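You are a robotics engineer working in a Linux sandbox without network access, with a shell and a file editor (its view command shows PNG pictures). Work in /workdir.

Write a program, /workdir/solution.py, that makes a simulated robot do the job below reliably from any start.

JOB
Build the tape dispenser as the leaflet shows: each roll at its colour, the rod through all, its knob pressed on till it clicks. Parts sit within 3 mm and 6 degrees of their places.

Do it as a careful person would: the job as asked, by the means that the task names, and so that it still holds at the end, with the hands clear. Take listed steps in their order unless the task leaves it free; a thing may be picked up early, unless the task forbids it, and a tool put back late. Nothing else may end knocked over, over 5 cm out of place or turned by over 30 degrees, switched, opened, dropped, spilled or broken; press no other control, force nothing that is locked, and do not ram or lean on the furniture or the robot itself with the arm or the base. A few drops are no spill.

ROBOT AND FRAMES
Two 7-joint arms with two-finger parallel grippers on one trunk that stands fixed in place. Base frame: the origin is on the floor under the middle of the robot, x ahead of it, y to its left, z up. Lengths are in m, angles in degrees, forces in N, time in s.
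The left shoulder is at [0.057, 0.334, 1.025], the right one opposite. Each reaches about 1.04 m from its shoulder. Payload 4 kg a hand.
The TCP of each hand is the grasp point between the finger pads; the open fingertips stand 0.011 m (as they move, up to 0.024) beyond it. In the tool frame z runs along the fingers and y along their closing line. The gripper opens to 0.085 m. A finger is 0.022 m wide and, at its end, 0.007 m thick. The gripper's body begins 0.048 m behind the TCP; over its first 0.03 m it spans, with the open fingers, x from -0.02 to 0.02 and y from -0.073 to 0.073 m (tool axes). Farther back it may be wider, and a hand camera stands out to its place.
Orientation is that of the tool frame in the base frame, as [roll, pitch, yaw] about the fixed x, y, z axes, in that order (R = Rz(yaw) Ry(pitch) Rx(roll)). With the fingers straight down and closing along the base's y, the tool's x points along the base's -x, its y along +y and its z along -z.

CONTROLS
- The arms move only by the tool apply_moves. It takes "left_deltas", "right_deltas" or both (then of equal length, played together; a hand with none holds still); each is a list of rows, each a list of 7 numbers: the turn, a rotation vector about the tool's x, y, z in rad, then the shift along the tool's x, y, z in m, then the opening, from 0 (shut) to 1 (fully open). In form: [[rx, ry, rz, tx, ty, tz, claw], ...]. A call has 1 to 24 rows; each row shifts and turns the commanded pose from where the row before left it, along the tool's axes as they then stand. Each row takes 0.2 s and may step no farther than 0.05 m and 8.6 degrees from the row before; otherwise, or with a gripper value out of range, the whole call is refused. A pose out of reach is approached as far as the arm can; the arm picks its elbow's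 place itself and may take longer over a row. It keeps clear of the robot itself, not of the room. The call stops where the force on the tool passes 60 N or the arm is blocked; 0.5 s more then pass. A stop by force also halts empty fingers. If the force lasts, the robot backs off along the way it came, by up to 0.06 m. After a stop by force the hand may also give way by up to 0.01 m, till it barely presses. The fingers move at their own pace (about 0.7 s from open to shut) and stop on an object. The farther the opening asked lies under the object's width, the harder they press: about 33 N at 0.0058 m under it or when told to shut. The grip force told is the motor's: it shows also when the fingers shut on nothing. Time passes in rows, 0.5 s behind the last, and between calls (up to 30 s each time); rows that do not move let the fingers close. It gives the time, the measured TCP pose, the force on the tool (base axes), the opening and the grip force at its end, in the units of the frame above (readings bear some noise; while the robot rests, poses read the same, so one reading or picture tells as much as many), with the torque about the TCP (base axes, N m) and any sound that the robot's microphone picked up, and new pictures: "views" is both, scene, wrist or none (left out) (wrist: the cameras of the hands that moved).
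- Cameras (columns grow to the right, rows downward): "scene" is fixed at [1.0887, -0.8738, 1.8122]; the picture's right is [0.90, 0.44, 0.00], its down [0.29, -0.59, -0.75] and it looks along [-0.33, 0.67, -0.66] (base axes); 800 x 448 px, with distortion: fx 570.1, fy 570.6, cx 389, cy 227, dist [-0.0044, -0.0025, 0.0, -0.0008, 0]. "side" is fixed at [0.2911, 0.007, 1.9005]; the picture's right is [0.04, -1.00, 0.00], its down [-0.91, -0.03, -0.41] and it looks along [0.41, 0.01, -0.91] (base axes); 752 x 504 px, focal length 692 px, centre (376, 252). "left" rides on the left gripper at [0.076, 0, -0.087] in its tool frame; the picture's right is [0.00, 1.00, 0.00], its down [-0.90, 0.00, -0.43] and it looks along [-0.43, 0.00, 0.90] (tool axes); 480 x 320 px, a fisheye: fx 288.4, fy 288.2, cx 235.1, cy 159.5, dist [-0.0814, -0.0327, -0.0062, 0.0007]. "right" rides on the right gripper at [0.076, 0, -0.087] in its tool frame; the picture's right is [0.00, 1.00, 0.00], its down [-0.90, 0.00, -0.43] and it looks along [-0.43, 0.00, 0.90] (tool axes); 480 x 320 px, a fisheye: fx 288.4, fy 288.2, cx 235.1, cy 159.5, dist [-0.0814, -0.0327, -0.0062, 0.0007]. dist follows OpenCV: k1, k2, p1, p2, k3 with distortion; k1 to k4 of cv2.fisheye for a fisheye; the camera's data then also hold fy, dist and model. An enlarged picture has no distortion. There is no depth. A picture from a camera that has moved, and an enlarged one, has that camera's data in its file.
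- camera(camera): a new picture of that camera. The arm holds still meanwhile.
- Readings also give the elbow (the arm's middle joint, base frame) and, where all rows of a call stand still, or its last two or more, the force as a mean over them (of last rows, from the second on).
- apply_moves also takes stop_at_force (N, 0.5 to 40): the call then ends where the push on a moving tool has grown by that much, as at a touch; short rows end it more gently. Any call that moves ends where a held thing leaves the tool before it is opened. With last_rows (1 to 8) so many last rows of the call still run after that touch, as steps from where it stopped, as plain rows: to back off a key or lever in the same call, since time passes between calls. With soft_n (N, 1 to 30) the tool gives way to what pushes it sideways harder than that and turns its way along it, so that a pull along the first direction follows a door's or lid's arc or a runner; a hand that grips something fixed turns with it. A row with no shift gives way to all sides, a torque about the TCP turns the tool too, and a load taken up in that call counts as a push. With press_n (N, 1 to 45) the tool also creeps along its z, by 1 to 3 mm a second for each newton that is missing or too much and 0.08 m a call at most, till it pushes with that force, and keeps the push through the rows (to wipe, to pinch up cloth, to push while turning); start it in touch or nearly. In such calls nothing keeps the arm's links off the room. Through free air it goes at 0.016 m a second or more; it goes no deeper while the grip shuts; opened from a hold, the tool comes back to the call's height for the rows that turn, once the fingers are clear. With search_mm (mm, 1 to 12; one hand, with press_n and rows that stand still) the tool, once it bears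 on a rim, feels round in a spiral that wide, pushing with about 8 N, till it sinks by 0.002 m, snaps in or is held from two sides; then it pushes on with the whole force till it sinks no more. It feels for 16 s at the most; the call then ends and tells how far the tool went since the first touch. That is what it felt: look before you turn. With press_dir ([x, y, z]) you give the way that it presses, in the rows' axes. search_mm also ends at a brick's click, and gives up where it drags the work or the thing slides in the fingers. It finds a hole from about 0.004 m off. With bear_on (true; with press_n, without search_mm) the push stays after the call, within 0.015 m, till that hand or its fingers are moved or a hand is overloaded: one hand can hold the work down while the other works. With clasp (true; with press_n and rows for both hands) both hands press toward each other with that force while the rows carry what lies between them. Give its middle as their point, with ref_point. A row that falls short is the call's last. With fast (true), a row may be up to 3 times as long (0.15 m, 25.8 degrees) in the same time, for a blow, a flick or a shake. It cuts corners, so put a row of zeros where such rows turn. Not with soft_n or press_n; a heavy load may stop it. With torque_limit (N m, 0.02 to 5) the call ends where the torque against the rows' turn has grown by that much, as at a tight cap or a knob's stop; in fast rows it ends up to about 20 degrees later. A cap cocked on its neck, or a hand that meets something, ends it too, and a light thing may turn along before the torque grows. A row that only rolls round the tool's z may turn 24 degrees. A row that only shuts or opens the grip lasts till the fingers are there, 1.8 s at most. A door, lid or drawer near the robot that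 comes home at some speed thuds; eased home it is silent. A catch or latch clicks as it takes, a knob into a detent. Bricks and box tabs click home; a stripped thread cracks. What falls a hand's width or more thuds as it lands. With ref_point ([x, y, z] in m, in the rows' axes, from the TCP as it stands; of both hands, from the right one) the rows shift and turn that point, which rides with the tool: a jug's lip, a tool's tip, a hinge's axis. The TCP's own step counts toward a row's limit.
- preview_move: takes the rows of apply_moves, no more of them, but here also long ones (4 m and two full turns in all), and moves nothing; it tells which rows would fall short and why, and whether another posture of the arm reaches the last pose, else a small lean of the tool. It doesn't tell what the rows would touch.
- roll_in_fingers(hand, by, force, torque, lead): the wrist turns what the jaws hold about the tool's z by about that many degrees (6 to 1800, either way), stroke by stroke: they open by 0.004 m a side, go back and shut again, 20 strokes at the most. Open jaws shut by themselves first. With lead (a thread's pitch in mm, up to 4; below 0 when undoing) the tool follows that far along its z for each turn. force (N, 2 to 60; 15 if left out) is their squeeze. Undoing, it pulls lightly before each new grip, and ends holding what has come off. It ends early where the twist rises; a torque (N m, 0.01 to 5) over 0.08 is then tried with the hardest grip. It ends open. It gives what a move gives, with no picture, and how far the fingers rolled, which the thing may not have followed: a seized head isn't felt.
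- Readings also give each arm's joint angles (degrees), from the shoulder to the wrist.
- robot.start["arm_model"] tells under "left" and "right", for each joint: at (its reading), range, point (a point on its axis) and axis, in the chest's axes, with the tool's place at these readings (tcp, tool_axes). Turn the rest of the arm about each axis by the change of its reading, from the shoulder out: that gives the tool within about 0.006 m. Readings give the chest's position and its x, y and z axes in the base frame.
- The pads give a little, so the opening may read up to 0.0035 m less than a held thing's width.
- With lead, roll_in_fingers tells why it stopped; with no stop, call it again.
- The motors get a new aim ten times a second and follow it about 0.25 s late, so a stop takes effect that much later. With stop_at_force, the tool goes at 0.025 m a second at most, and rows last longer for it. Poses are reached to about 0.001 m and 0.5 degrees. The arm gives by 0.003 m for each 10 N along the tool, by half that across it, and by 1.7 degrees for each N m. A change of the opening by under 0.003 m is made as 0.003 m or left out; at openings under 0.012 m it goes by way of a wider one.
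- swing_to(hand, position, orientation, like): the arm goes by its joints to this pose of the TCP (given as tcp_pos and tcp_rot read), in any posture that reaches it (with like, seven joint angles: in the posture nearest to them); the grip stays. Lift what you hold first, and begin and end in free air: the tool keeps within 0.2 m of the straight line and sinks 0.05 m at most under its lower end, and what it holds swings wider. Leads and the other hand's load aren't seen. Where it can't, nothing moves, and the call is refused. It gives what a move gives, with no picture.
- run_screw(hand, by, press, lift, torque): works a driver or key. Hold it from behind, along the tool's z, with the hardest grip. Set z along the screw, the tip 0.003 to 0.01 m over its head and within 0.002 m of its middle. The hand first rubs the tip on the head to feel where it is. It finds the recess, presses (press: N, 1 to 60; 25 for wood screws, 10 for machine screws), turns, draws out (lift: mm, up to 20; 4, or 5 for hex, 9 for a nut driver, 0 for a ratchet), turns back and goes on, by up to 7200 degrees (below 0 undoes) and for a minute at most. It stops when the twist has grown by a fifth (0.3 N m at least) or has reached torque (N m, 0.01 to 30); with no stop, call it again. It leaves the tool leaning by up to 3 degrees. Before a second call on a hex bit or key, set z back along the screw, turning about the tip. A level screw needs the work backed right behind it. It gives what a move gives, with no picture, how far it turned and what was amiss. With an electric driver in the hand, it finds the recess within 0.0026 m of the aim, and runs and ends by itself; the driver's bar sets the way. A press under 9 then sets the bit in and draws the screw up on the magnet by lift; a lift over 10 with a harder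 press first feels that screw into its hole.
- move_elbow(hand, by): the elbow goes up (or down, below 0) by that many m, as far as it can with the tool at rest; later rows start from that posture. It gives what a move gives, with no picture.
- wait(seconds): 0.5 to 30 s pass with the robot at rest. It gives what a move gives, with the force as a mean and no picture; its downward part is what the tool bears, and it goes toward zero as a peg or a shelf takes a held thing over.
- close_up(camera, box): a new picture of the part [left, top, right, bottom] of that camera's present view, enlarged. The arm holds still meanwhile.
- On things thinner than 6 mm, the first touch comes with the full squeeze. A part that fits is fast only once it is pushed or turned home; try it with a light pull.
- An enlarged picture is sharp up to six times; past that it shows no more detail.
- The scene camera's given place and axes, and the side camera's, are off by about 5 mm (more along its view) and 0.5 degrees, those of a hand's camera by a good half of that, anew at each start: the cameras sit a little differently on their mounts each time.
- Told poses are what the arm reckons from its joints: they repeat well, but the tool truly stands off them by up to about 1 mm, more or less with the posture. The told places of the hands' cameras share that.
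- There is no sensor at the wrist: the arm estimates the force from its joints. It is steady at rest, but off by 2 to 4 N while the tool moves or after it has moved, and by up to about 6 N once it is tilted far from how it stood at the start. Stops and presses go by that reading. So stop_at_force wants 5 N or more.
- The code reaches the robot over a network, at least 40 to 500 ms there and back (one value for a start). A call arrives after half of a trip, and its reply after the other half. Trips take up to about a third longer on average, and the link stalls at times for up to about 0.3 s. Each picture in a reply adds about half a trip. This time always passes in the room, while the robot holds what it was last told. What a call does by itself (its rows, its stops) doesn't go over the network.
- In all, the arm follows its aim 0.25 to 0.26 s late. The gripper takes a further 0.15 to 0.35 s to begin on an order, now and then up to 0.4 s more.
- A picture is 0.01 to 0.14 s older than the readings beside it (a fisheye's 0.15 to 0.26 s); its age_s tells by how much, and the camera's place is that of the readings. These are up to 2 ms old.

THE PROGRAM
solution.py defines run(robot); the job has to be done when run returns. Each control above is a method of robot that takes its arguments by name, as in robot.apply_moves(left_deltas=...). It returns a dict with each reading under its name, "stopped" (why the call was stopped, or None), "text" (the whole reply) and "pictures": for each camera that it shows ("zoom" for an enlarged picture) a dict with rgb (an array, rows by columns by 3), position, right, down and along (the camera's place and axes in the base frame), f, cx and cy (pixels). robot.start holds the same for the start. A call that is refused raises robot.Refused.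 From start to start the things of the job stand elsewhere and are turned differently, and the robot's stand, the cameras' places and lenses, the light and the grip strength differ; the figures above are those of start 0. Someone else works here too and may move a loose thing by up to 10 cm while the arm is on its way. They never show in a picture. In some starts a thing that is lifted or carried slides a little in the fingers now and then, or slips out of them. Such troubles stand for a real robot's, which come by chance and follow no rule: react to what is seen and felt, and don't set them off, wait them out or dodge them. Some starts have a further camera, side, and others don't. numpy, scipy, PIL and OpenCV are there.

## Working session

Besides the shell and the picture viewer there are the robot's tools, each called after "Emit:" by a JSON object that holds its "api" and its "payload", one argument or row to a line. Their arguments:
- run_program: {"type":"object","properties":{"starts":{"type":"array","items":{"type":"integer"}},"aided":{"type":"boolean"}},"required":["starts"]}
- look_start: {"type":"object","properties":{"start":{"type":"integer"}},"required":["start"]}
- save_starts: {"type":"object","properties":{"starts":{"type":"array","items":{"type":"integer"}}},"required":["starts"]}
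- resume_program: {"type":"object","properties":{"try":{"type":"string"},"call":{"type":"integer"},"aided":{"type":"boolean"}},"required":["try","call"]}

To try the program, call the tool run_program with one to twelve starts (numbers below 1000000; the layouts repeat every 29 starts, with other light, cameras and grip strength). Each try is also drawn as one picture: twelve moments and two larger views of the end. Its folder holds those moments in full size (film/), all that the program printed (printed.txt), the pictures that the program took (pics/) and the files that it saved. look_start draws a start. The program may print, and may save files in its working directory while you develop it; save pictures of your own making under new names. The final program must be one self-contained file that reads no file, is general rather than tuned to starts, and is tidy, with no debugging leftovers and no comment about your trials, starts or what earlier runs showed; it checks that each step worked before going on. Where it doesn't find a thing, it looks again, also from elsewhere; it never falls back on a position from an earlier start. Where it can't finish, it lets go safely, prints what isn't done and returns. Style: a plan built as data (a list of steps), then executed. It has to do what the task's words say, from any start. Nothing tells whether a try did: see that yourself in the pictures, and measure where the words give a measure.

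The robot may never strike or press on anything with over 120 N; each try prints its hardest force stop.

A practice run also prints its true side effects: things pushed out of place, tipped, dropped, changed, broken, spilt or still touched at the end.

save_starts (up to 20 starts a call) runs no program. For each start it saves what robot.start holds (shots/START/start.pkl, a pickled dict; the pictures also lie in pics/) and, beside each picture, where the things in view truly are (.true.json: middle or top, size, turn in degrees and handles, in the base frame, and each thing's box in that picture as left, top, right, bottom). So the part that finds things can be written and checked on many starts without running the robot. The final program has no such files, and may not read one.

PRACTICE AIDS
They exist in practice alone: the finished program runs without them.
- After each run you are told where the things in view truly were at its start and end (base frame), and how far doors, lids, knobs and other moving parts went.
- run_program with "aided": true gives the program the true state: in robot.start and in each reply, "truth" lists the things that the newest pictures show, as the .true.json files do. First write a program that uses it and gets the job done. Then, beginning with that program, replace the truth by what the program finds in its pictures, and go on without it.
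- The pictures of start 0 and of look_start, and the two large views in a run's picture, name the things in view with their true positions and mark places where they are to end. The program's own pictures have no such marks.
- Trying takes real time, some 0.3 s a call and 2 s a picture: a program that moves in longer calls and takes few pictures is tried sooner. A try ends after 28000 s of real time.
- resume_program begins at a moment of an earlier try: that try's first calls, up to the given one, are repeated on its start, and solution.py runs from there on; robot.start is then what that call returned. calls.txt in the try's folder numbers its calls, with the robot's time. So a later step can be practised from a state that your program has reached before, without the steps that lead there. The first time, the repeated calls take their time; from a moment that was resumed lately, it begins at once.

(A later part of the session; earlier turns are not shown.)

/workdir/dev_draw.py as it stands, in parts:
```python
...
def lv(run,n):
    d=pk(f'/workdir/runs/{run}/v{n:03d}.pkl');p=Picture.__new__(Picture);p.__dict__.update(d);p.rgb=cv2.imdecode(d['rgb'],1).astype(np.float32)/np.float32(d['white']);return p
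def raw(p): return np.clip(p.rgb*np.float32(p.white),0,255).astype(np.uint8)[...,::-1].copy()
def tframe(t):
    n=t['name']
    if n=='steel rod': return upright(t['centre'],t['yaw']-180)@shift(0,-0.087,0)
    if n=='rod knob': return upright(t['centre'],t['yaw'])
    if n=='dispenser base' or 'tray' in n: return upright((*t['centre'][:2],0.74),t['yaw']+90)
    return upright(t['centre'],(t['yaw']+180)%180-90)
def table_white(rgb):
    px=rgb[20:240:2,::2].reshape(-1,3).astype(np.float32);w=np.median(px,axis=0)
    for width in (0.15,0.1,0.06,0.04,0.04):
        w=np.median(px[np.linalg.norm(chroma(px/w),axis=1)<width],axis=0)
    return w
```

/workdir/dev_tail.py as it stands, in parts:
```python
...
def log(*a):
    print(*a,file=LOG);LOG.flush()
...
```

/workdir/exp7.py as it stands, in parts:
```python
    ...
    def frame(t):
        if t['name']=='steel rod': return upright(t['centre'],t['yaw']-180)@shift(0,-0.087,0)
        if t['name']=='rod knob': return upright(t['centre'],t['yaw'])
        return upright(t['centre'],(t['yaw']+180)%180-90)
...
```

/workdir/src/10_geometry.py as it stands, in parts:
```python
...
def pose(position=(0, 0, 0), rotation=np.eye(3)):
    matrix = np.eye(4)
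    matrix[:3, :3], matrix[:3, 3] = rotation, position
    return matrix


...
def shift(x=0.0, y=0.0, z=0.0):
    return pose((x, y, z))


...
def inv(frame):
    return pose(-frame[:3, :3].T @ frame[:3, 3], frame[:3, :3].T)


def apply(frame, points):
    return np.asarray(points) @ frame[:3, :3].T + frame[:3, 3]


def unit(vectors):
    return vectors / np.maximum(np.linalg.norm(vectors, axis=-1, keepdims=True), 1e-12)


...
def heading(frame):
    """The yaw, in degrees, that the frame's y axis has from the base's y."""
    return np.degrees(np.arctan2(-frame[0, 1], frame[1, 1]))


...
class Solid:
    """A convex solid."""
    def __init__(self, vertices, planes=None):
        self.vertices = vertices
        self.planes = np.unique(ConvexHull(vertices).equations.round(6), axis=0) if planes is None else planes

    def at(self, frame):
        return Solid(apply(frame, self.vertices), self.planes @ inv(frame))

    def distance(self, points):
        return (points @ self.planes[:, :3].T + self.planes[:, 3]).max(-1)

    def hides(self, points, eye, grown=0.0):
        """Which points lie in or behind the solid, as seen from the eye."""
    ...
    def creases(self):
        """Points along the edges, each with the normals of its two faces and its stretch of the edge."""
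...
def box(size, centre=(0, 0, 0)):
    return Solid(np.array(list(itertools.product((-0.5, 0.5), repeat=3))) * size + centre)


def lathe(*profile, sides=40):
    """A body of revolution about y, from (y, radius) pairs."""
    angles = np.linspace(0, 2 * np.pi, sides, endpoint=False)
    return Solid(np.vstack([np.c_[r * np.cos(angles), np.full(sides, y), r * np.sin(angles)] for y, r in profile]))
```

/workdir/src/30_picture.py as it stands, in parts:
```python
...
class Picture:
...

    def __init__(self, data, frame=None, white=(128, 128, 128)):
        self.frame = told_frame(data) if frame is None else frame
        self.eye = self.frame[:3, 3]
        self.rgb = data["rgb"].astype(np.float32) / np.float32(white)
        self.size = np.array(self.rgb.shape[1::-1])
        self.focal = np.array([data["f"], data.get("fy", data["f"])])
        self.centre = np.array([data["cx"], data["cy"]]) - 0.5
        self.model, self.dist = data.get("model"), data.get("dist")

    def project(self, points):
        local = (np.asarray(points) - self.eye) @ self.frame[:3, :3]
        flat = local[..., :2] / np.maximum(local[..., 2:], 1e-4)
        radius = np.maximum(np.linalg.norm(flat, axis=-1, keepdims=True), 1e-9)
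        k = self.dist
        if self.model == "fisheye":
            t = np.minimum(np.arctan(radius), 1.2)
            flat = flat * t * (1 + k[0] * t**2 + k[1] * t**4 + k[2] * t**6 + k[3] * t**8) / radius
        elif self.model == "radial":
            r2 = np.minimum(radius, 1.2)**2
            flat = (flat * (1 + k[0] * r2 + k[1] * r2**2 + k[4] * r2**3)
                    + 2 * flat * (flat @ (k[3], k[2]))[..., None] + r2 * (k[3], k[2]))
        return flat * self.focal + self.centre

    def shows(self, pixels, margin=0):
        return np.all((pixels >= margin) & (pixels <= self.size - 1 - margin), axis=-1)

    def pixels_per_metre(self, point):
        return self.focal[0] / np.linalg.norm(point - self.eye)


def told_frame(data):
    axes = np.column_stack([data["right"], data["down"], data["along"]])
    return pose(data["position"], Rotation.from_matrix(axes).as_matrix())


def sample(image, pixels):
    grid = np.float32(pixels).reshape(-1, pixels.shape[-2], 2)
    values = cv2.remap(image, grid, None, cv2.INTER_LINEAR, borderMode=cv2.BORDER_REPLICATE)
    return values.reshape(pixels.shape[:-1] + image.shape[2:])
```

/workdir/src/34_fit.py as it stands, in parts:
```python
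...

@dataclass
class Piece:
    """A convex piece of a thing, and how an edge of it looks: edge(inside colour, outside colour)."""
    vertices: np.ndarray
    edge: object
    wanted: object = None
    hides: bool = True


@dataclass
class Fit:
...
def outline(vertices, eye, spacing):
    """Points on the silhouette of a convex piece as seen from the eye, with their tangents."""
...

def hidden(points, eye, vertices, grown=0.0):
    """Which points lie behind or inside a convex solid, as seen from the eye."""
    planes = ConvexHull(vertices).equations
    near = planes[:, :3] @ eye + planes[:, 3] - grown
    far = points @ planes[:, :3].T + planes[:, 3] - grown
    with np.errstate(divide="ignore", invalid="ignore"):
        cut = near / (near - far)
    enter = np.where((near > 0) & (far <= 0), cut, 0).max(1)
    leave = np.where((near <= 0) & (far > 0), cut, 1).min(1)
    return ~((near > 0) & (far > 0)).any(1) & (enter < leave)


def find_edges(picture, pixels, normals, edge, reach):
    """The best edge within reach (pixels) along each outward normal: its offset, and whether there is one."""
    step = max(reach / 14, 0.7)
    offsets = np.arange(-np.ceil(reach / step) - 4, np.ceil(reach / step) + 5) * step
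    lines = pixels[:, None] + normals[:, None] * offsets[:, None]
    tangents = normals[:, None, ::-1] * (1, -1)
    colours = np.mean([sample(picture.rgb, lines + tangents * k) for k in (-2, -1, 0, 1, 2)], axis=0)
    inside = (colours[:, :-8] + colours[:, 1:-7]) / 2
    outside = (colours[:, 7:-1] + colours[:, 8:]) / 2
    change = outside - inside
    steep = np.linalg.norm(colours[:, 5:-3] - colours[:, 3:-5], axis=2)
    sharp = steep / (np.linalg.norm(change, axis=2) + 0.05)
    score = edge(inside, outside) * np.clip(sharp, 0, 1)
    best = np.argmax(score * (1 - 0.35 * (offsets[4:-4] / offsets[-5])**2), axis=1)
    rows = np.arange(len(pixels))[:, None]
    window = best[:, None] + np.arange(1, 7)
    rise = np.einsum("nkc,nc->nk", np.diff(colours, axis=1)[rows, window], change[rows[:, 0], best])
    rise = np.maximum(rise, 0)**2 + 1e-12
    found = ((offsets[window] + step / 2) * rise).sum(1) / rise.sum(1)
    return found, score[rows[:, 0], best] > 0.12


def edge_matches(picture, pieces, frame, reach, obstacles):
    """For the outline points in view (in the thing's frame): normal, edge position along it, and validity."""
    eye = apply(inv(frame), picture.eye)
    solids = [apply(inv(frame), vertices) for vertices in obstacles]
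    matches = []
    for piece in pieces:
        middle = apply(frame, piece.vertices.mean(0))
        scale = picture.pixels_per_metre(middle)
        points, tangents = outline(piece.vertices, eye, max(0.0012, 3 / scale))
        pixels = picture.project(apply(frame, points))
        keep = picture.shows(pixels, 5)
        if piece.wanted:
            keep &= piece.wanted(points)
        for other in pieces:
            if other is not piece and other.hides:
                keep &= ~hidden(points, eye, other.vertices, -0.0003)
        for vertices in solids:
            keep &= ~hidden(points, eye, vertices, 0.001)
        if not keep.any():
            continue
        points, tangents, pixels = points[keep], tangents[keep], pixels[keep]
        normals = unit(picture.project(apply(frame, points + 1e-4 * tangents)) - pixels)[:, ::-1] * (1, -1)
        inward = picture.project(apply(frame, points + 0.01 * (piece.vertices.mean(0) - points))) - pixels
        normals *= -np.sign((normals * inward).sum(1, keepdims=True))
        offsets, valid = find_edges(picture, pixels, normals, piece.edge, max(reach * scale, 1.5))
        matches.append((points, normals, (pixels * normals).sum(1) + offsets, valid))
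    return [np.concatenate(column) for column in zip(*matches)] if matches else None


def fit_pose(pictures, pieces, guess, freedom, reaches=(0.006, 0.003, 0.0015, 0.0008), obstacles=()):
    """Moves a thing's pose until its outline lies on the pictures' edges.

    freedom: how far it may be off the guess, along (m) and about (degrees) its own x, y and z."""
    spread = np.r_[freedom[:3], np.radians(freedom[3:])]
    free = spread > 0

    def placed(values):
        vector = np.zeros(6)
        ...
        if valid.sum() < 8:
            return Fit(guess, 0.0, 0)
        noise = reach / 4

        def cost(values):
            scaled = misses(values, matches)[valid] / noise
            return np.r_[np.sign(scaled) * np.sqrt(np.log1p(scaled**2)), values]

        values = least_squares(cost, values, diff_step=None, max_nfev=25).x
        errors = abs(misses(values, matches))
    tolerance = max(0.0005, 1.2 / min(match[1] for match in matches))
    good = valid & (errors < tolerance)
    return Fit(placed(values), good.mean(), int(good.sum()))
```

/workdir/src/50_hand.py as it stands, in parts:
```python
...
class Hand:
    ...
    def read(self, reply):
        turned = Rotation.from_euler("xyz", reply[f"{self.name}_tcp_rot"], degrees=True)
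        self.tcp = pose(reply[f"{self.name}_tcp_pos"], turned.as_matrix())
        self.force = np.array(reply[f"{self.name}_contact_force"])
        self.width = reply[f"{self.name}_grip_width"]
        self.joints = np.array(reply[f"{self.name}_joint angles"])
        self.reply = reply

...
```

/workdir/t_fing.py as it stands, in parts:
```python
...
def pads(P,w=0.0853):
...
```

View /workdir/tmp/a.png

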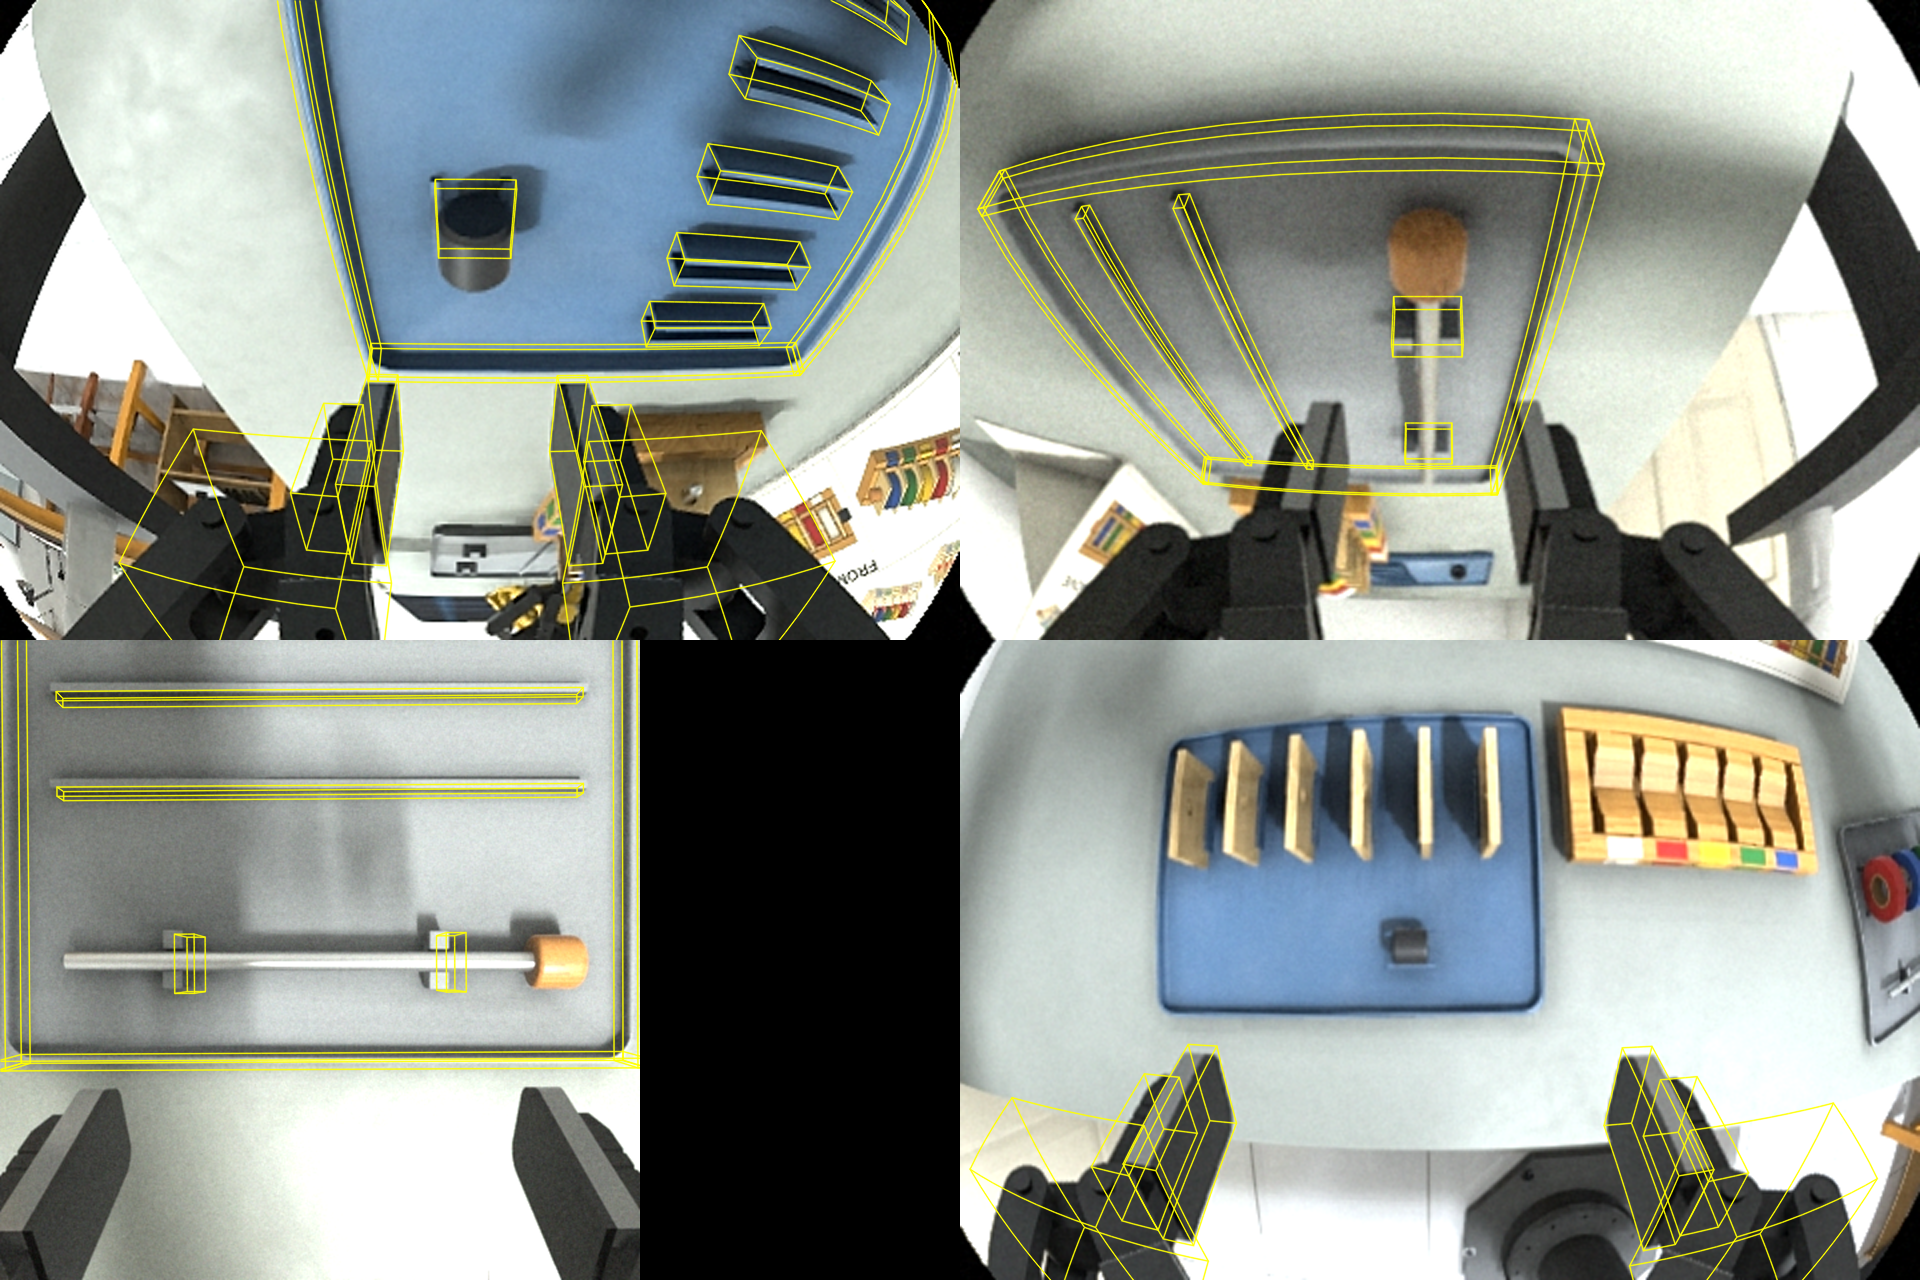

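```bash
cd /workdir && cat > src/20_parts.py <<'E'
# ---------------------------------------------------------------- measures
# Every part's y axis runs along the rod once it is built in. The base's origin is the middle of its
# underside, with the marks on its -x side; the rod's is the middle of its head; the others' their middle.

TABLE = 0.74
WORK_AREA = np.array([(0.50, -0.60), (0.92, 0.72)])
CLEAR_HEIGHT = TABLE + 0.085        # above everything that stands there

BASE_SIZE = (0.104, 0.208, 0.024)
PITCH = 0.0347
SLOTS = [PITCH * (i - 2.5) for i in range(6)]
CRADLES = [PITCH * (2 - i) for i in range(5)]
MARK_X, MARK_SIZE = -0.0445, (0.012, 0.024, 0.00001)
PARTITION_SIZE, PARTITION_SEAT, PARTITION_TOP = (0.070, 0.006, 0.054), 0.035, 0.062
HOLE_HEIGHT, HOLE_RADIUS = 0.0467, 0.0052
ROLL_RADIUS, ROLL_WIDTH, ROLL_SEAT = 0.028, 0.020, 0.042
ROD_RADIUS, ROD_TIP, HEAD_HALF = 0.004, 0.204, 0.010
KNOB_RADIUS, KNOB_HALF, KNOB_DEPTH = 0.011, 0.011, 0.012
ROD_HOME = SLOTS[0] - PARTITION_SIZE[1] / 2 - HEAD_HALF
KNOB_ON_ROD = ROD_TIP + KNOB_HALF - KNOB_DEPTH

OPEN = 0.085
WRIST_LENGTH = 0.3095
MOUNT = pose((0.0763, 0, -0.0867), Rotation.from_euler("zxy", (90, 0, -25.5), degrees=True).as_matrix())
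CAMERA_AHEAD = pose(rotation=np.diag([1.0, -1.0, -1.0]))    # fingers down, closing along y, camera on the far side


E
python3 - <<'E'
s=open('/workdir/src/30_picture.py').read()
s=s.replace('''    def shows(self''','''    def ground(self, pixels, heights):
        """Where the pixels' lines of sight come down to these heights."""
        flat = (pixels - self.centre) / self.focal
        if self.model == "fisheye":
            flat = cv2.fisheye.undistortPoints(flat[None], np.eye(3), np.array(self.dist))[0]
        sights = np.c_[flat, np.ones(len(flat))] @ self.frame[:3, :3].T
        return self.eye + sights * ((heights - self.eye[2]) / np.minimum(sights[:, 2], -1e-3))[:, None]

    def shows(self''')
a=s.index('        k = self.dist');b=s.index('        return flat * self.focal')
s=s[:s.index('        radius = np.maximum')]+'''        if self.model == "fisheye":
            radius = np.maximum(np.linalg.norm(flat, axis=-1, keepdims=True), 1e-9)
            angle = np.minimum(np.arctan(radius), 1.2)
            flat = flat * angle * np.polyval([*self.dist[::-1], 1], angle**2) / radius
'''+s[b:]
s=s.replace('''    def __init__(self, data, frame=None, white=(128, 128, 128)):
        self.frame = told_frame(data) if frame is None else frame
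        self.eye = self.frame[:3, 3]''','''    def __init__(self, data, frame, white=(128, 128, 128)):
        self.frame, self.eye = frame, frame[:3, 3]''')
s=s[:s.index('def told_frame')]+s[s.index('def sample'):]
open('/workdir/src/30_picture.py','w').write(s)
E
cat > src/32_looks.py <<'E'
# ---------------------------------------------------------------- looks: how well colours suit a thing, from 0 to 1

def chroma(colours):
    logs = np.log(colours + 0.02)
    return np.stack([logs[..., 0] - logs[..., 1], logs[..., 2] - logs[..., 1]], axis=-1)


def table_white(rgb):
    """The colour of the grey table: the commonest tint of the picture."""
    colours = rgb[20:240:2, ::2].reshape(-1, 3).astype(np.float32)
    white = np.median(colours, axis=0)
    for width in (0.15, 0.1, 0.06, 0.04, 0.04):
        misses = np.linalg.norm(chroma(colours / white), axis=1)
        white = np.median(colours[misses <= max(width, np.percentile(misses, 5))], axis=0)
    return white


def tinted(tint, width):
    return lambda colours: np.clip(1.2 - 1.2 * np.linalg.norm(chroma(colours) - tint, axis=-1) / width, 0, 1)


def ramp(colours, none, full):
    return np.clip(np.log((colours.mean(-1) + 0.02) / none) / np.log(full / none), 0, 1)


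def white_look(colours):
    return tinted((0.02, 0.02), 0.25)(colours) * ramp(colours, 0.45, 1.5)


def black_look(colours):
    return np.maximum(tinted((0.02, 0.05), 0.27)(colours) * ramp(colours, 1.2, 0.33), ramp(colours, 0.32, 0.2))


def not_wood(colours):
    return 1 - BASE_LOOK(colours)


def steel_on_wood(colours):
    return tinted((0.0, 0.05), 0.35)(colours)


def edge_score(look, inside, outside):
    contrast = np.linalg.norm(outside - inside, axis=-1) / (inside.mean(-1) + outside.mean(-1) + 0.05)
    return np.maximum(look(inside) - look(outside), look(inside) * np.minimum(1.5 * contrast, 0.45))


BASE_LOOK = tinted((0.29, -0.5), 0.45)
PARTITION_LOOK = tinted((0.17, -0.32), 0.28)
HEAD_LOOK = tinted((0.31, -0.35), 0.35)
COLOURS = {"white": (0.02, 0.02), "red": (1.09, -0.04), "yellow": (0.17, -1.1),
           "green": (-0.53, -0.5), "blue": (-0.38, 0.58)}


E
python3 - <<'E'
s=open('/workdir/src/34_fit.py').read()
a=s.index('@dataclass\nclass Piece');b=s.index('@dataclass\nclass Fit')
s=s[:a]+'''@dataclass
class Piece:
    """A convex piece of a thing, and its look. wanted picks the usable points of its outline."""
    solid: Solid
    look: object
    hides: bool = True
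    wanted: object = None


'''+s[b:]
a=s.index('def hidden');b=s.index('def find_edges');s=s[:a]+s[b:]
s=s.replace('normals, edge, reach):','normals, look, reach):').replace('score = edge(inside, outside)','score = edge_score(look, inside, outside)')
s=s.replace('''    solids = [apply(inv(frame), vertices) for vertices in obstacles]
''','''    solids = [solid.at(inv(frame)) for solid in obstacles]
''')
s=s.replace('''        middle = apply(frame, piece.vertices.mean(0))
        scale = picture.pixels_per_metre(middle)
        points, tangents = outline(piece.vertices,''','''        middle = piece.solid.vertices.mean(0)
        scale = picture.pixels_per_metre(apply(frame, middle))
        points, tangents = outline(piece.solid.vertices,''')
s=s.replace('~hidden(points, eye, other.vertices, -0.0003)','~other.solid.hides(points, eye, -0.0003)').replace('''        for vertices in solids:
            keep &= ~hidden(points, eye, vertices, 0.001)''','''        for solid in solids:
            keep &= ~solid.hides(points, eye, 0.001)''').replace('(piece.vertices.mean(0) - points)','(middle - points)').replace('piece.edge,','piece.look,').replace(' diff_step=None,','')
s=s.replace('def fit_pose(pictures, pieces, guess, freedom, reaches=(0.006, 0.003, 0.0015, 0.0008), obstacles=()):','def fit_pose(pictures, pieces, guess, freedom, obstacles=(), reaches=(0.006, 0.003, 0.0015, 0.0008)):')
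open('/workdir/src/34_fit.py','w').write(s)
E
cat > src/35_search.py <<'E'
# ---------------------------------------------------------------- searching pictures for a thing

RANDOM = np.random.default_rng(0)


def look_map(picture, look, covers):
    """Per pixel, the worth of having it inside a thing's outline and the cost of having it just outside."""
    values = np.float32(look(cv2.GaussianBlur(picture.rgb, (0, 0), 0.7)))
    values[picture.rgb.max(-1) < 0.03] = 0
    covered = np.zeros(values.shape, np.uint8)
    for solid in covers:
        pixels = np.clip(picture.project(np.vstack([solid.vertices, solid.creases[0]])), -2000, 2000)
        hull = cv2.convexHull(np.int32(pixels.round()))
        cv2.fillConvexPoly(covered, hull, 1)
        cv2.polylines(covered, [hull], True, 1, 3)
    both = np.where(covered[..., None], np.float32([0.3, 0]), values[..., None])
    return np.pad(cv2.GaussianBlur(both, (0, 0), 0.8), ((1, 1), (1, 1), (0, 0)))


def rate(frames, solid, picture, worth):
    """For each pose, how much better the look suits the inside of the solid's outline than the outside."""
    points, first, second, stretches = solid.creases
    eyes = np.einsum("nji,nj->ni", frames[:, :3, :3], picture.eye - frames[:, :3, 3])
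    facing = [eyes @ normals.T - (points * normals).sum(1) for normals in (first, second)]
    n, k = np.nonzero(facing[0] * facing[1] < 0)
    outward = unit(first[k] * abs(facing[1][n, k, None]) + second[k] * abs(facing[0][n, k, None]))
    inward = solid.vertices.mean(0) - points[k]
    probes = points[k] + np.stack([0.003 * outward, 0.15 * inward, 0.45 * inward])
    pixels = picture.project(np.einsum("mij,pmj->pmi", frames[n, :3, :3], probes) + frames[n, :3, 3])
    columns, rows = np.moveaxis(np.clip(pixels + 1.5, 0, picture.size + 1).astype(int), -1, 0)
    gains = worth[rows[1:], columns[1:], 0].mean(0) - worth[rows[0], columns[0], 1]
    lengths = np.linalg.norm(np.cross(stretches[k], unit(eyes[n] - points[k])), axis=1)
    return np.bincount(n, lengths * gains, len(frames)) / (np.bincount(n, lengths, len(frames)) + 1e-9)


def best_apart(frames, scores, distance, count):
    """Indices of the best poses, no two of them nearer than the distance."""
    order, chosen = np.argsort(-scores), []
    while len(order) and len(chosen) < count:
        chosen.append(order[0])
        order = order[np.linalg.norm(frames[order, :3, 3] - frames[order[0], :3, 3], axis=1) > distance]
    return np.array(chosen, int)


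def first_guesses(part, picture, worth, tumbled, count):
    """Poses at the places where the part's look stands out."""
    solid = part.pieces[0].solid
    blur = np.ptp(solid.vertices, axis=0).max() * picture.focal[0] / (picture.eye[2] - TABLE) / 2
    values = worth[1:-1, 1:-1, 1]
    rows, columns = np.indices(values.shape).reshape(2, -1)
    pixels = np.c_[columns, rows].astype(float)
    places = picture.ground(pixels, TABLE + 0.02)[:, :2]
    weights = np.maximum(values - cv2.blur(values, (int(2 * blur) + 1,) * 2), 0).ravel().astype(float)**2 + 1e-9
    weights *= np.all((places > WORK_AREA[0]) & (places < WORK_AREA[1]), axis=1) + 1e-9
    pixels = pixels[RANDOM.choice(len(pixels), count, p=weights / weights.sum())]
    angles = RANDOM.uniform(-180, 180, (count, 3)) * (0, 0, 1)
    if tumbled:
        angles[:, 1] = RANDOM.uniform(-part.tumble, part.tumble, count)
        angles[:, 0] = RANDOM.uniform(-180, 180, count)
        angles[::2, :2] = 90 * np.round(angles[::2, :2] / 90)
    frames = np.tile(np.eye(4), (count, 1, 1))
    frames[:, :3, :3] = Rotation.from_euler("yxz", angles, degrees=True).as_matrix()
    heights = np.full(count, TABLE + part.height)
    if tumbled:
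        heights = TABLE - (frames[:, 2, :3] @ solid.vertices.T).min(1) + RANDOM.uniform(0, 0.025, count)
    frames[:, :3, 3] = picture.ground(pixels, heights)
    return frames


def search(part, pictures, covers, tumbled=False, count=1):
    """The likeliest poses of the part, best first, with their scores. Unless tumbled, it stands as it was laid out."""
    maps = [(piece.solid, picture, look_map(picture, piece.look, covers))
            for piece in part.pieces if piece.hides for picture in pictures]
    corners = np.vstack([solid.vertices for solid, _, _ in maps])

    def scored(frames):
        sunk = np.maximum(TABLE - frames[:, 2, 3] - (frames[:, 2, :3] @ corners.T).min(1), 0)
        return np.mean([rate(frames, *entry) for entry in maps], axis=0) - 30 * sunk

    frames = first_guesses(part, *maps[0][1:], tumbled, 16000 if tumbled else 6000)
    climbers, tries = 30 + 6 * count, 24
    frames = frames[best_apart(frames, scored(frames), 0.004 if tumbled else 0.007, climbers)]
    freedom = np.ones(6) if tumbled else np.array([1, 1, 0, 0, 0, 1])
    for size in np.geomspace(0.009, 0.0005, 20 if tumbled else 10):
        steps = RANDOM.normal(size=(len(frames), tries, 6)) * RANDOM.integers(0, 2, (len(frames), tries, 6))
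        steps *= size * freedom / np.repeat([1, abs(corners).max()], 3)
        steps[:, 0] = 0
        moves = np.tile(np.eye(4), (len(frames) * tries, 1, 1))
        moves[:, :3, 3] = steps[..., :3].reshape(-1, 3)
        moves[:, :3, :3] = Rotation.from_rotvec(steps[..., 3:].reshape(-1, 3)).as_matrix()
        trials = np.repeat(frames, tries, axis=0) @ moves
        scores = scored(trials).reshape(-1, tries)
        frames, scores = trials[np.arange(len(frames)) * tries + scores.argmax(1)], scores.max(1)
    return [(scores[i], frames[i]) for i in best_apart(frames, scores, 0.025, count)]


E
cat > src/36_models.py <<'E'
# ---------------------------------------------------------------- the parts

@dataclass(eq=False)
class Part:
    kind: str
    pieces: list
    height: float                   # of its origin over the table, as it is laid out
    tumble: float = 180             # how far its y axis may be from level after a fall
    colour: str = ""
    frame: np.ndarray = None
    place: np.ndarray = None        # in the base's frame, once it is built in
    doubtful: bool = False          # it has fallen, or is not where it was

    def __str__(self):
        return f"{self.colour} {self.kind}".strip()

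    def solids(self):
        return [piece.solid.at(self.frame) for piece in self.pieces if piece.hides]

    def corners(self):
        return np.vstack([solid.vertices for solid in self.solids()])


def base_part():
    length, width, height = BASE_SIZE
    marks = [Piece(box(MARK_SIZE, (MARK_X, y, height + 0.0005)), not_wood, hides=False) for y in CRADLES]
    return Part("base", [Piece(box((length, width, height - 0.001), (0, 0, height / 2 + 0.0005)), BASE_LOOK)] + marks, 0)


def partition_part():
    return Part("partition", [Piece(box(PARTITION_SIZE), PARTITION_LOOK)], 0.031)


def roll_part(colour):
    look = white_look if colour == "white" else tinted(COLOURS[colour], 0.65)
    body = lathe((-ROLL_WIDTH / 2, ROLL_RADIUS), (ROLL_WIDTH / 2, ROLL_RADIUS), sides=32)
    return Part("roll", [Piece(body, look)], 0.032, colour=colour)


def rod_part(steel=white_look):
    head = lathe((-HEAD_HALF, 0.0085), (0.0025 - HEAD_HALF, 0.011), (HEAD_HALF - 0.0012, 0.011), (HEAD_HALF, 0.0098))
    shaft = lathe((0, ROD_RADIUS), (ROD_TIP - 0.0025, ROD_RADIUS), (ROD_TIP, 0.0015), sides=16)
    return Part("rod", [Piece(head, HEAD_LOOK), Piece(shaft, steel)], 0.018, tumble=8)


def knob_part():
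    body = lathe((-KNOB_HALF, KNOB_RADIUS - 0.0002), (KNOB_HALF - 0.002, KNOB_RADIUS), (KNOB_HALF, 0.0088))
    return Part("knob", [Piece(body, black_look)], 0.015)


# ---------------------------------------------------------------- the gripper, in the tool frame

def fingertip(width):
    """How far the fingers reach beyond the TCP at this opening."""
    return 0.011 + 0.057 * (np.sqrt(1 - (width / 0.114 - 0.095)**2) - 0.759)


@functools.cache
def gripper(width):
    """The two pads, then the rest of the fingers, the body and the camera."""
    tip, half = fingertip(width), width / 2
    links = np.array([(x * side, y, z) for side in (1, -1) for x, y, z in (
        (0.0135, half, tip - 0.034), (0.0135, half + 0.032, tip - 0.034),
        (0.02, half / 2 + 0.003, -0.05), (0.02, 0.062 + half / 4, -0.05))])
    return ([box((0.022, 0.007, 0.038), (0, side * (half + 0.0035), tip - 0.019)) for side in (1, -1)]
            + [box((0.016, 0.009, 0.03), (0, side * (half + 0.0115), tip - 0.023)) for side in (1, -1)]
            + [Solid(links * (1, side, 1)) for side in (1, -1)]
            + [box((0.04, 0.124 + half / 2, 0.03), (0, 0, -0.064)), box((0.084, 0.094, 0.14), (0, 0, -0.148)),
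               box((0.06, 0.06, 0.05), (0.072, 0, -0.105))])


def pad_pieces(width):
    """The outlines of the fully open pads."""
    half, tip, corner, thick, length = 0.011, 0.011, 0.005, 0.0066, 0.0375
    face = width / 2 + 0.0001
    arc = np.linspace(0, np.pi / 2, 8)
    rounding = np.c_[half - corner + corner * np.cos(arc), tip - corner + corner * np.sin(arc)]
    profile = np.vstack([rounding, rounding * (-1, 1), [(half, tip - length), (-half, tip - length)]])

    def against_background(points):
        x, y, z = points.T
        inner = (x < 0.005) & (abs(y) < face + 0.0015) & ((z > tip - length + 0.001) | (x < 0.0002 - half))
        return inner | (z > tip - 0.009)

    return [Piece(Solid(np.vstack([np.insert(profile, 1, side * (face + depth), axis=1) for depth in (0, thick)])),
                  lambda colours: ramp(colours, 1.3, 0.25), wanted=against_background) for side in (1, -1)]


E
sed -i 's/def lathe(\*profile, sides=40)/def lathe(*profile, sides=24)/' src/10_geometry.py
sed -i 's/angles\[:, 1\] = RANDOM.uniform(-part.tumble, part.tumble, count)/angles[:, 0] = RANDOM.uniform(-180, 180, count)/; 0,/^        angles\[:, 0\] = RANDOM.uniform(-180, 180, count)\n/s///' src/35_search.py
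python3 - <<'E'
s=open('/workdir/src/35_search.py').read()
l="        angles[:, 0] = RANDOM.uniform(-180, 180, count)\n"
s=s.replace(l+l,"        angles[:, :2] = RANDOM.uniform(-1, 1, (count, 2)) * (180, part.tumble)\n")
open('/workdir/src/35_search.py','w').write(s)
s=open('/workdir/dev_draw.py').read()
s=s[:s.index('def table_white')].replace('shift(0,-0.087,0)','shift(0,-0.097,0)')
s+='''def lvw(run,n,w):
    p=lv(run,n);p.rgb=p.rgb*np.float32(p.white)/np.float32(w);p.white=w;return p
def whites(run): return {h:table_white(raw(lv(run,n))[...,::-1]) for h,n in(('left',3),('right',6))}
def grip_solids(p): return [s.at(p.tcp) for s in gripper(round(p.width,3))[:6]]
'''
open('/workdir/dev_draw.py','w').write(s)
E
cat > t_search.py <<'E'
from dev_draw import *
import time
def err(F,ts):
    G=min((tframe(t) for t in ts),key=lambda G:np.linalg.norm(G[:3,3]-F[:3,3]));d=(F[:3,3]-G[:3,3])[:2]*1e3
    return f'{np.linalg.norm(d):.1f}/{(heading(F)-heading(G)+90)%180-90:.0f}'
for s in range(1,9):
    run=f'013_start{s}';W=whites(run);l,r=lvw(run,3,W['left']),lvw(run,6,W['right']);T=lambda p,n:[t for t in p.truth if t['name']==n];t0=time.time()
    b=base_part();res=search(b,[l],grip_solids(l),count=2);b.frame=res[0][1];o=[f'base {res[0][0]:.2f} {err(b.frame,T(l,"dispenser base"))} ({res[1][0]:.2f})']
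    res=search(partition_part(),[l],grip_solids(l)+b.solids(),count=7);o.append('P '+' '.join(f'{sc:.2f}:{err(F,T(l,"partition"))}' for sc,F in res))
    res=search(knob_part(),[l],grip_solids(l),count=2);o.append(f'K {res[0][0]:.2f} {err(res[0][1],T(l,"rod knob"))} ({res[-1][0]:.2f})')
    for c in COLOURS:
        res=search(roll_part(c),[r],grip_solids(r),count=2);o.append(f'{c[0]} {res[0][0]:.2f} {err(res[0][1],T(r,"satin roll"))} ({res[-1][0]:.2f})')
    res=search(rod_part(),[r],grip_solids(r)+b.solids(),count=2);o.append(f'rod {res[0][0]:.2f} {err(res[0][1],T(r,"steel rod"))} ({res[-1][0]:.2f})')
    print(s,f'{time.time()-t0:.0f}s',' | '.join(o))
E
python3 t_search.py
```

```text
1 6s base 0.67 2.8/-0 (0.54) | P 0.82:4.3/2 0.81:3.8/-1 0.79:4.3/2 0.77:3.0/-1 0.75:2.3/0 0.73:6.7/1 0.45:28.9/90 | K 0.73 2.8/90 (0.43) | w 0.48 250.0/-45 (0.39) | r 0.66 0.1/1 (0.27) | y 0.76 2.3/2 (0.42) | g 0.77 1.0/-2 (0.10) | b 0.72 0.6/-3 (0.11) | rod 0.58 1.6/1 (0.34)
2 6s base 0.67 3.0/1 (0.58) | P 0.83:4.9/-1 0.82:3.0/0 0.79:4.2/1 0.77:2.9/0 0.76:1.1/-1 0.76:3.3/-0 0.41:29.0/-89 | K 0.71 2.7/4 (0.54) | w 0.43 219.9/17 (0.42) | r 0.74 0.6/-1 (0.22) | y 0.84 0.8/-1 (0.45) | g 0.71 1.2/-4 (0.12) | b 0.71 0.9/-0 (0.13) | rod 0.54 0.9/1 (0.37)
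3 6s base 0.72 1.4/0 (0.56) | P 0.86:5.0/-1 0.84:4.2/-1 0.82:3.0/-0 0.80:4.0/-1 0.79:1.7/-1 0.77:0.3/0 0.41:32.0/89 | K 0.69 1.2/2 (0.56) | w 0.35 299.2/32 (0.34) | r 0.72 1.7/2 (0.05) | y 0.84 1.5/2 (0.45) | g 0.71 1.8/-5 (0.11) | b 0.72 2.4/-4 (0.12) | rod 0.55 1.5/-0 (0.31)
4 6s base 0.67 9.1/4 (0.51) | P 0.87:2.2/0 0.83:0.9/-1 0.81:1.8/-1 0.80:1.6/1 0.78:1.5/-1 0.77:3.7/1 0.41:182.2/-84 | K 0.60 0.9/90 (0.58) | w 0.64 2.4/-2 (0.40) | r 0.70 0.7/0 (0.11) | y 0.73 0.8/-5 (0.40) | g 0.91 1.1/2 (0.17) | b 0.70 1.7/3 (0.29) | rod 0.55 1.1/1 (0.42)
5 5s base 0.67 8.4/3 (0.53) | P 0.87:1.6/1 0.82:2.2/-1 0.82:2.8/-0 0.81:1.5/-1 0.81:2.9/-1 0.77:0.9/0 0.40:173.9/-75 | K 0.64 1.6/-8 (0.57) | w 0.57 2.7/-3 (0.37) | r 0.71 2.6/-1 (0.12) | y 0.75 2.0/-4 (0.44) | g 0.91 1.9/1 (0.16) | b 0.74 3.4/2 (0.27) | rod 0.57 2.4/1 (0.37)
6 5s base 0.67 1.9/1 (0.62) | P 0.84:3.8/0 0.83:3.8/1 0.83:3.0/-1 0.80:1.4/-3 0.79:3.1/1 0.76:1.7/-2 0.46:31.4/4 | K 0.69 0.5/-88 (0.55) | w 0.63 0.6/0 (0.43) | r 0.73 0.8/3 (0.10) | y 0.79 0.2/-3 (0.32) | g 0.76 2.6/4 (0.14) | b 0.67 1.0/-4 (0.17) | rod 0.54 0.5/-0 (0.28)
7 6s base 0.66 8.9/4 (0.62) | P 0.81:2.0/2 0.78:2.1/0 0.76:2.3/1 0.76:0.7/-2 0.75:2.9/-1 0.74:0.9/-1 0.41:171.7/-84 | K 0.58 1.5/-6 (0.50) | w 0.59 0.6/0 (0.39) | r 0.67 1.3/3 (0.24) | y 0.58 0.3/-2 (0.37) | g 0.88 1.9/3 (0.17) | b 0.68 3.4/4 (0.23) | rod 0.53 2.0/-62 (0.39)
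8 5s base 0.70 3.2/0 (0.58) | P 0.83:4.4/-0 0.80:3.9/0 0.80:4.5/2 0.78:2.4/0 0.77:3.2/0 0.73:1.2/-2 0.29:26.7/66 | K 0.70 2.2/88 (0.51) | w 0.43 1.2/3 (0.39) | r 0.73 0.3/-1 (0.04) | y 0.82 0.7/-6 (0.45) | g 0.71 1.4/-4 (0.12) | b 0.68 1.3/-3 (0.13) | rod 0.54 0.7/-1 (0.36)
```

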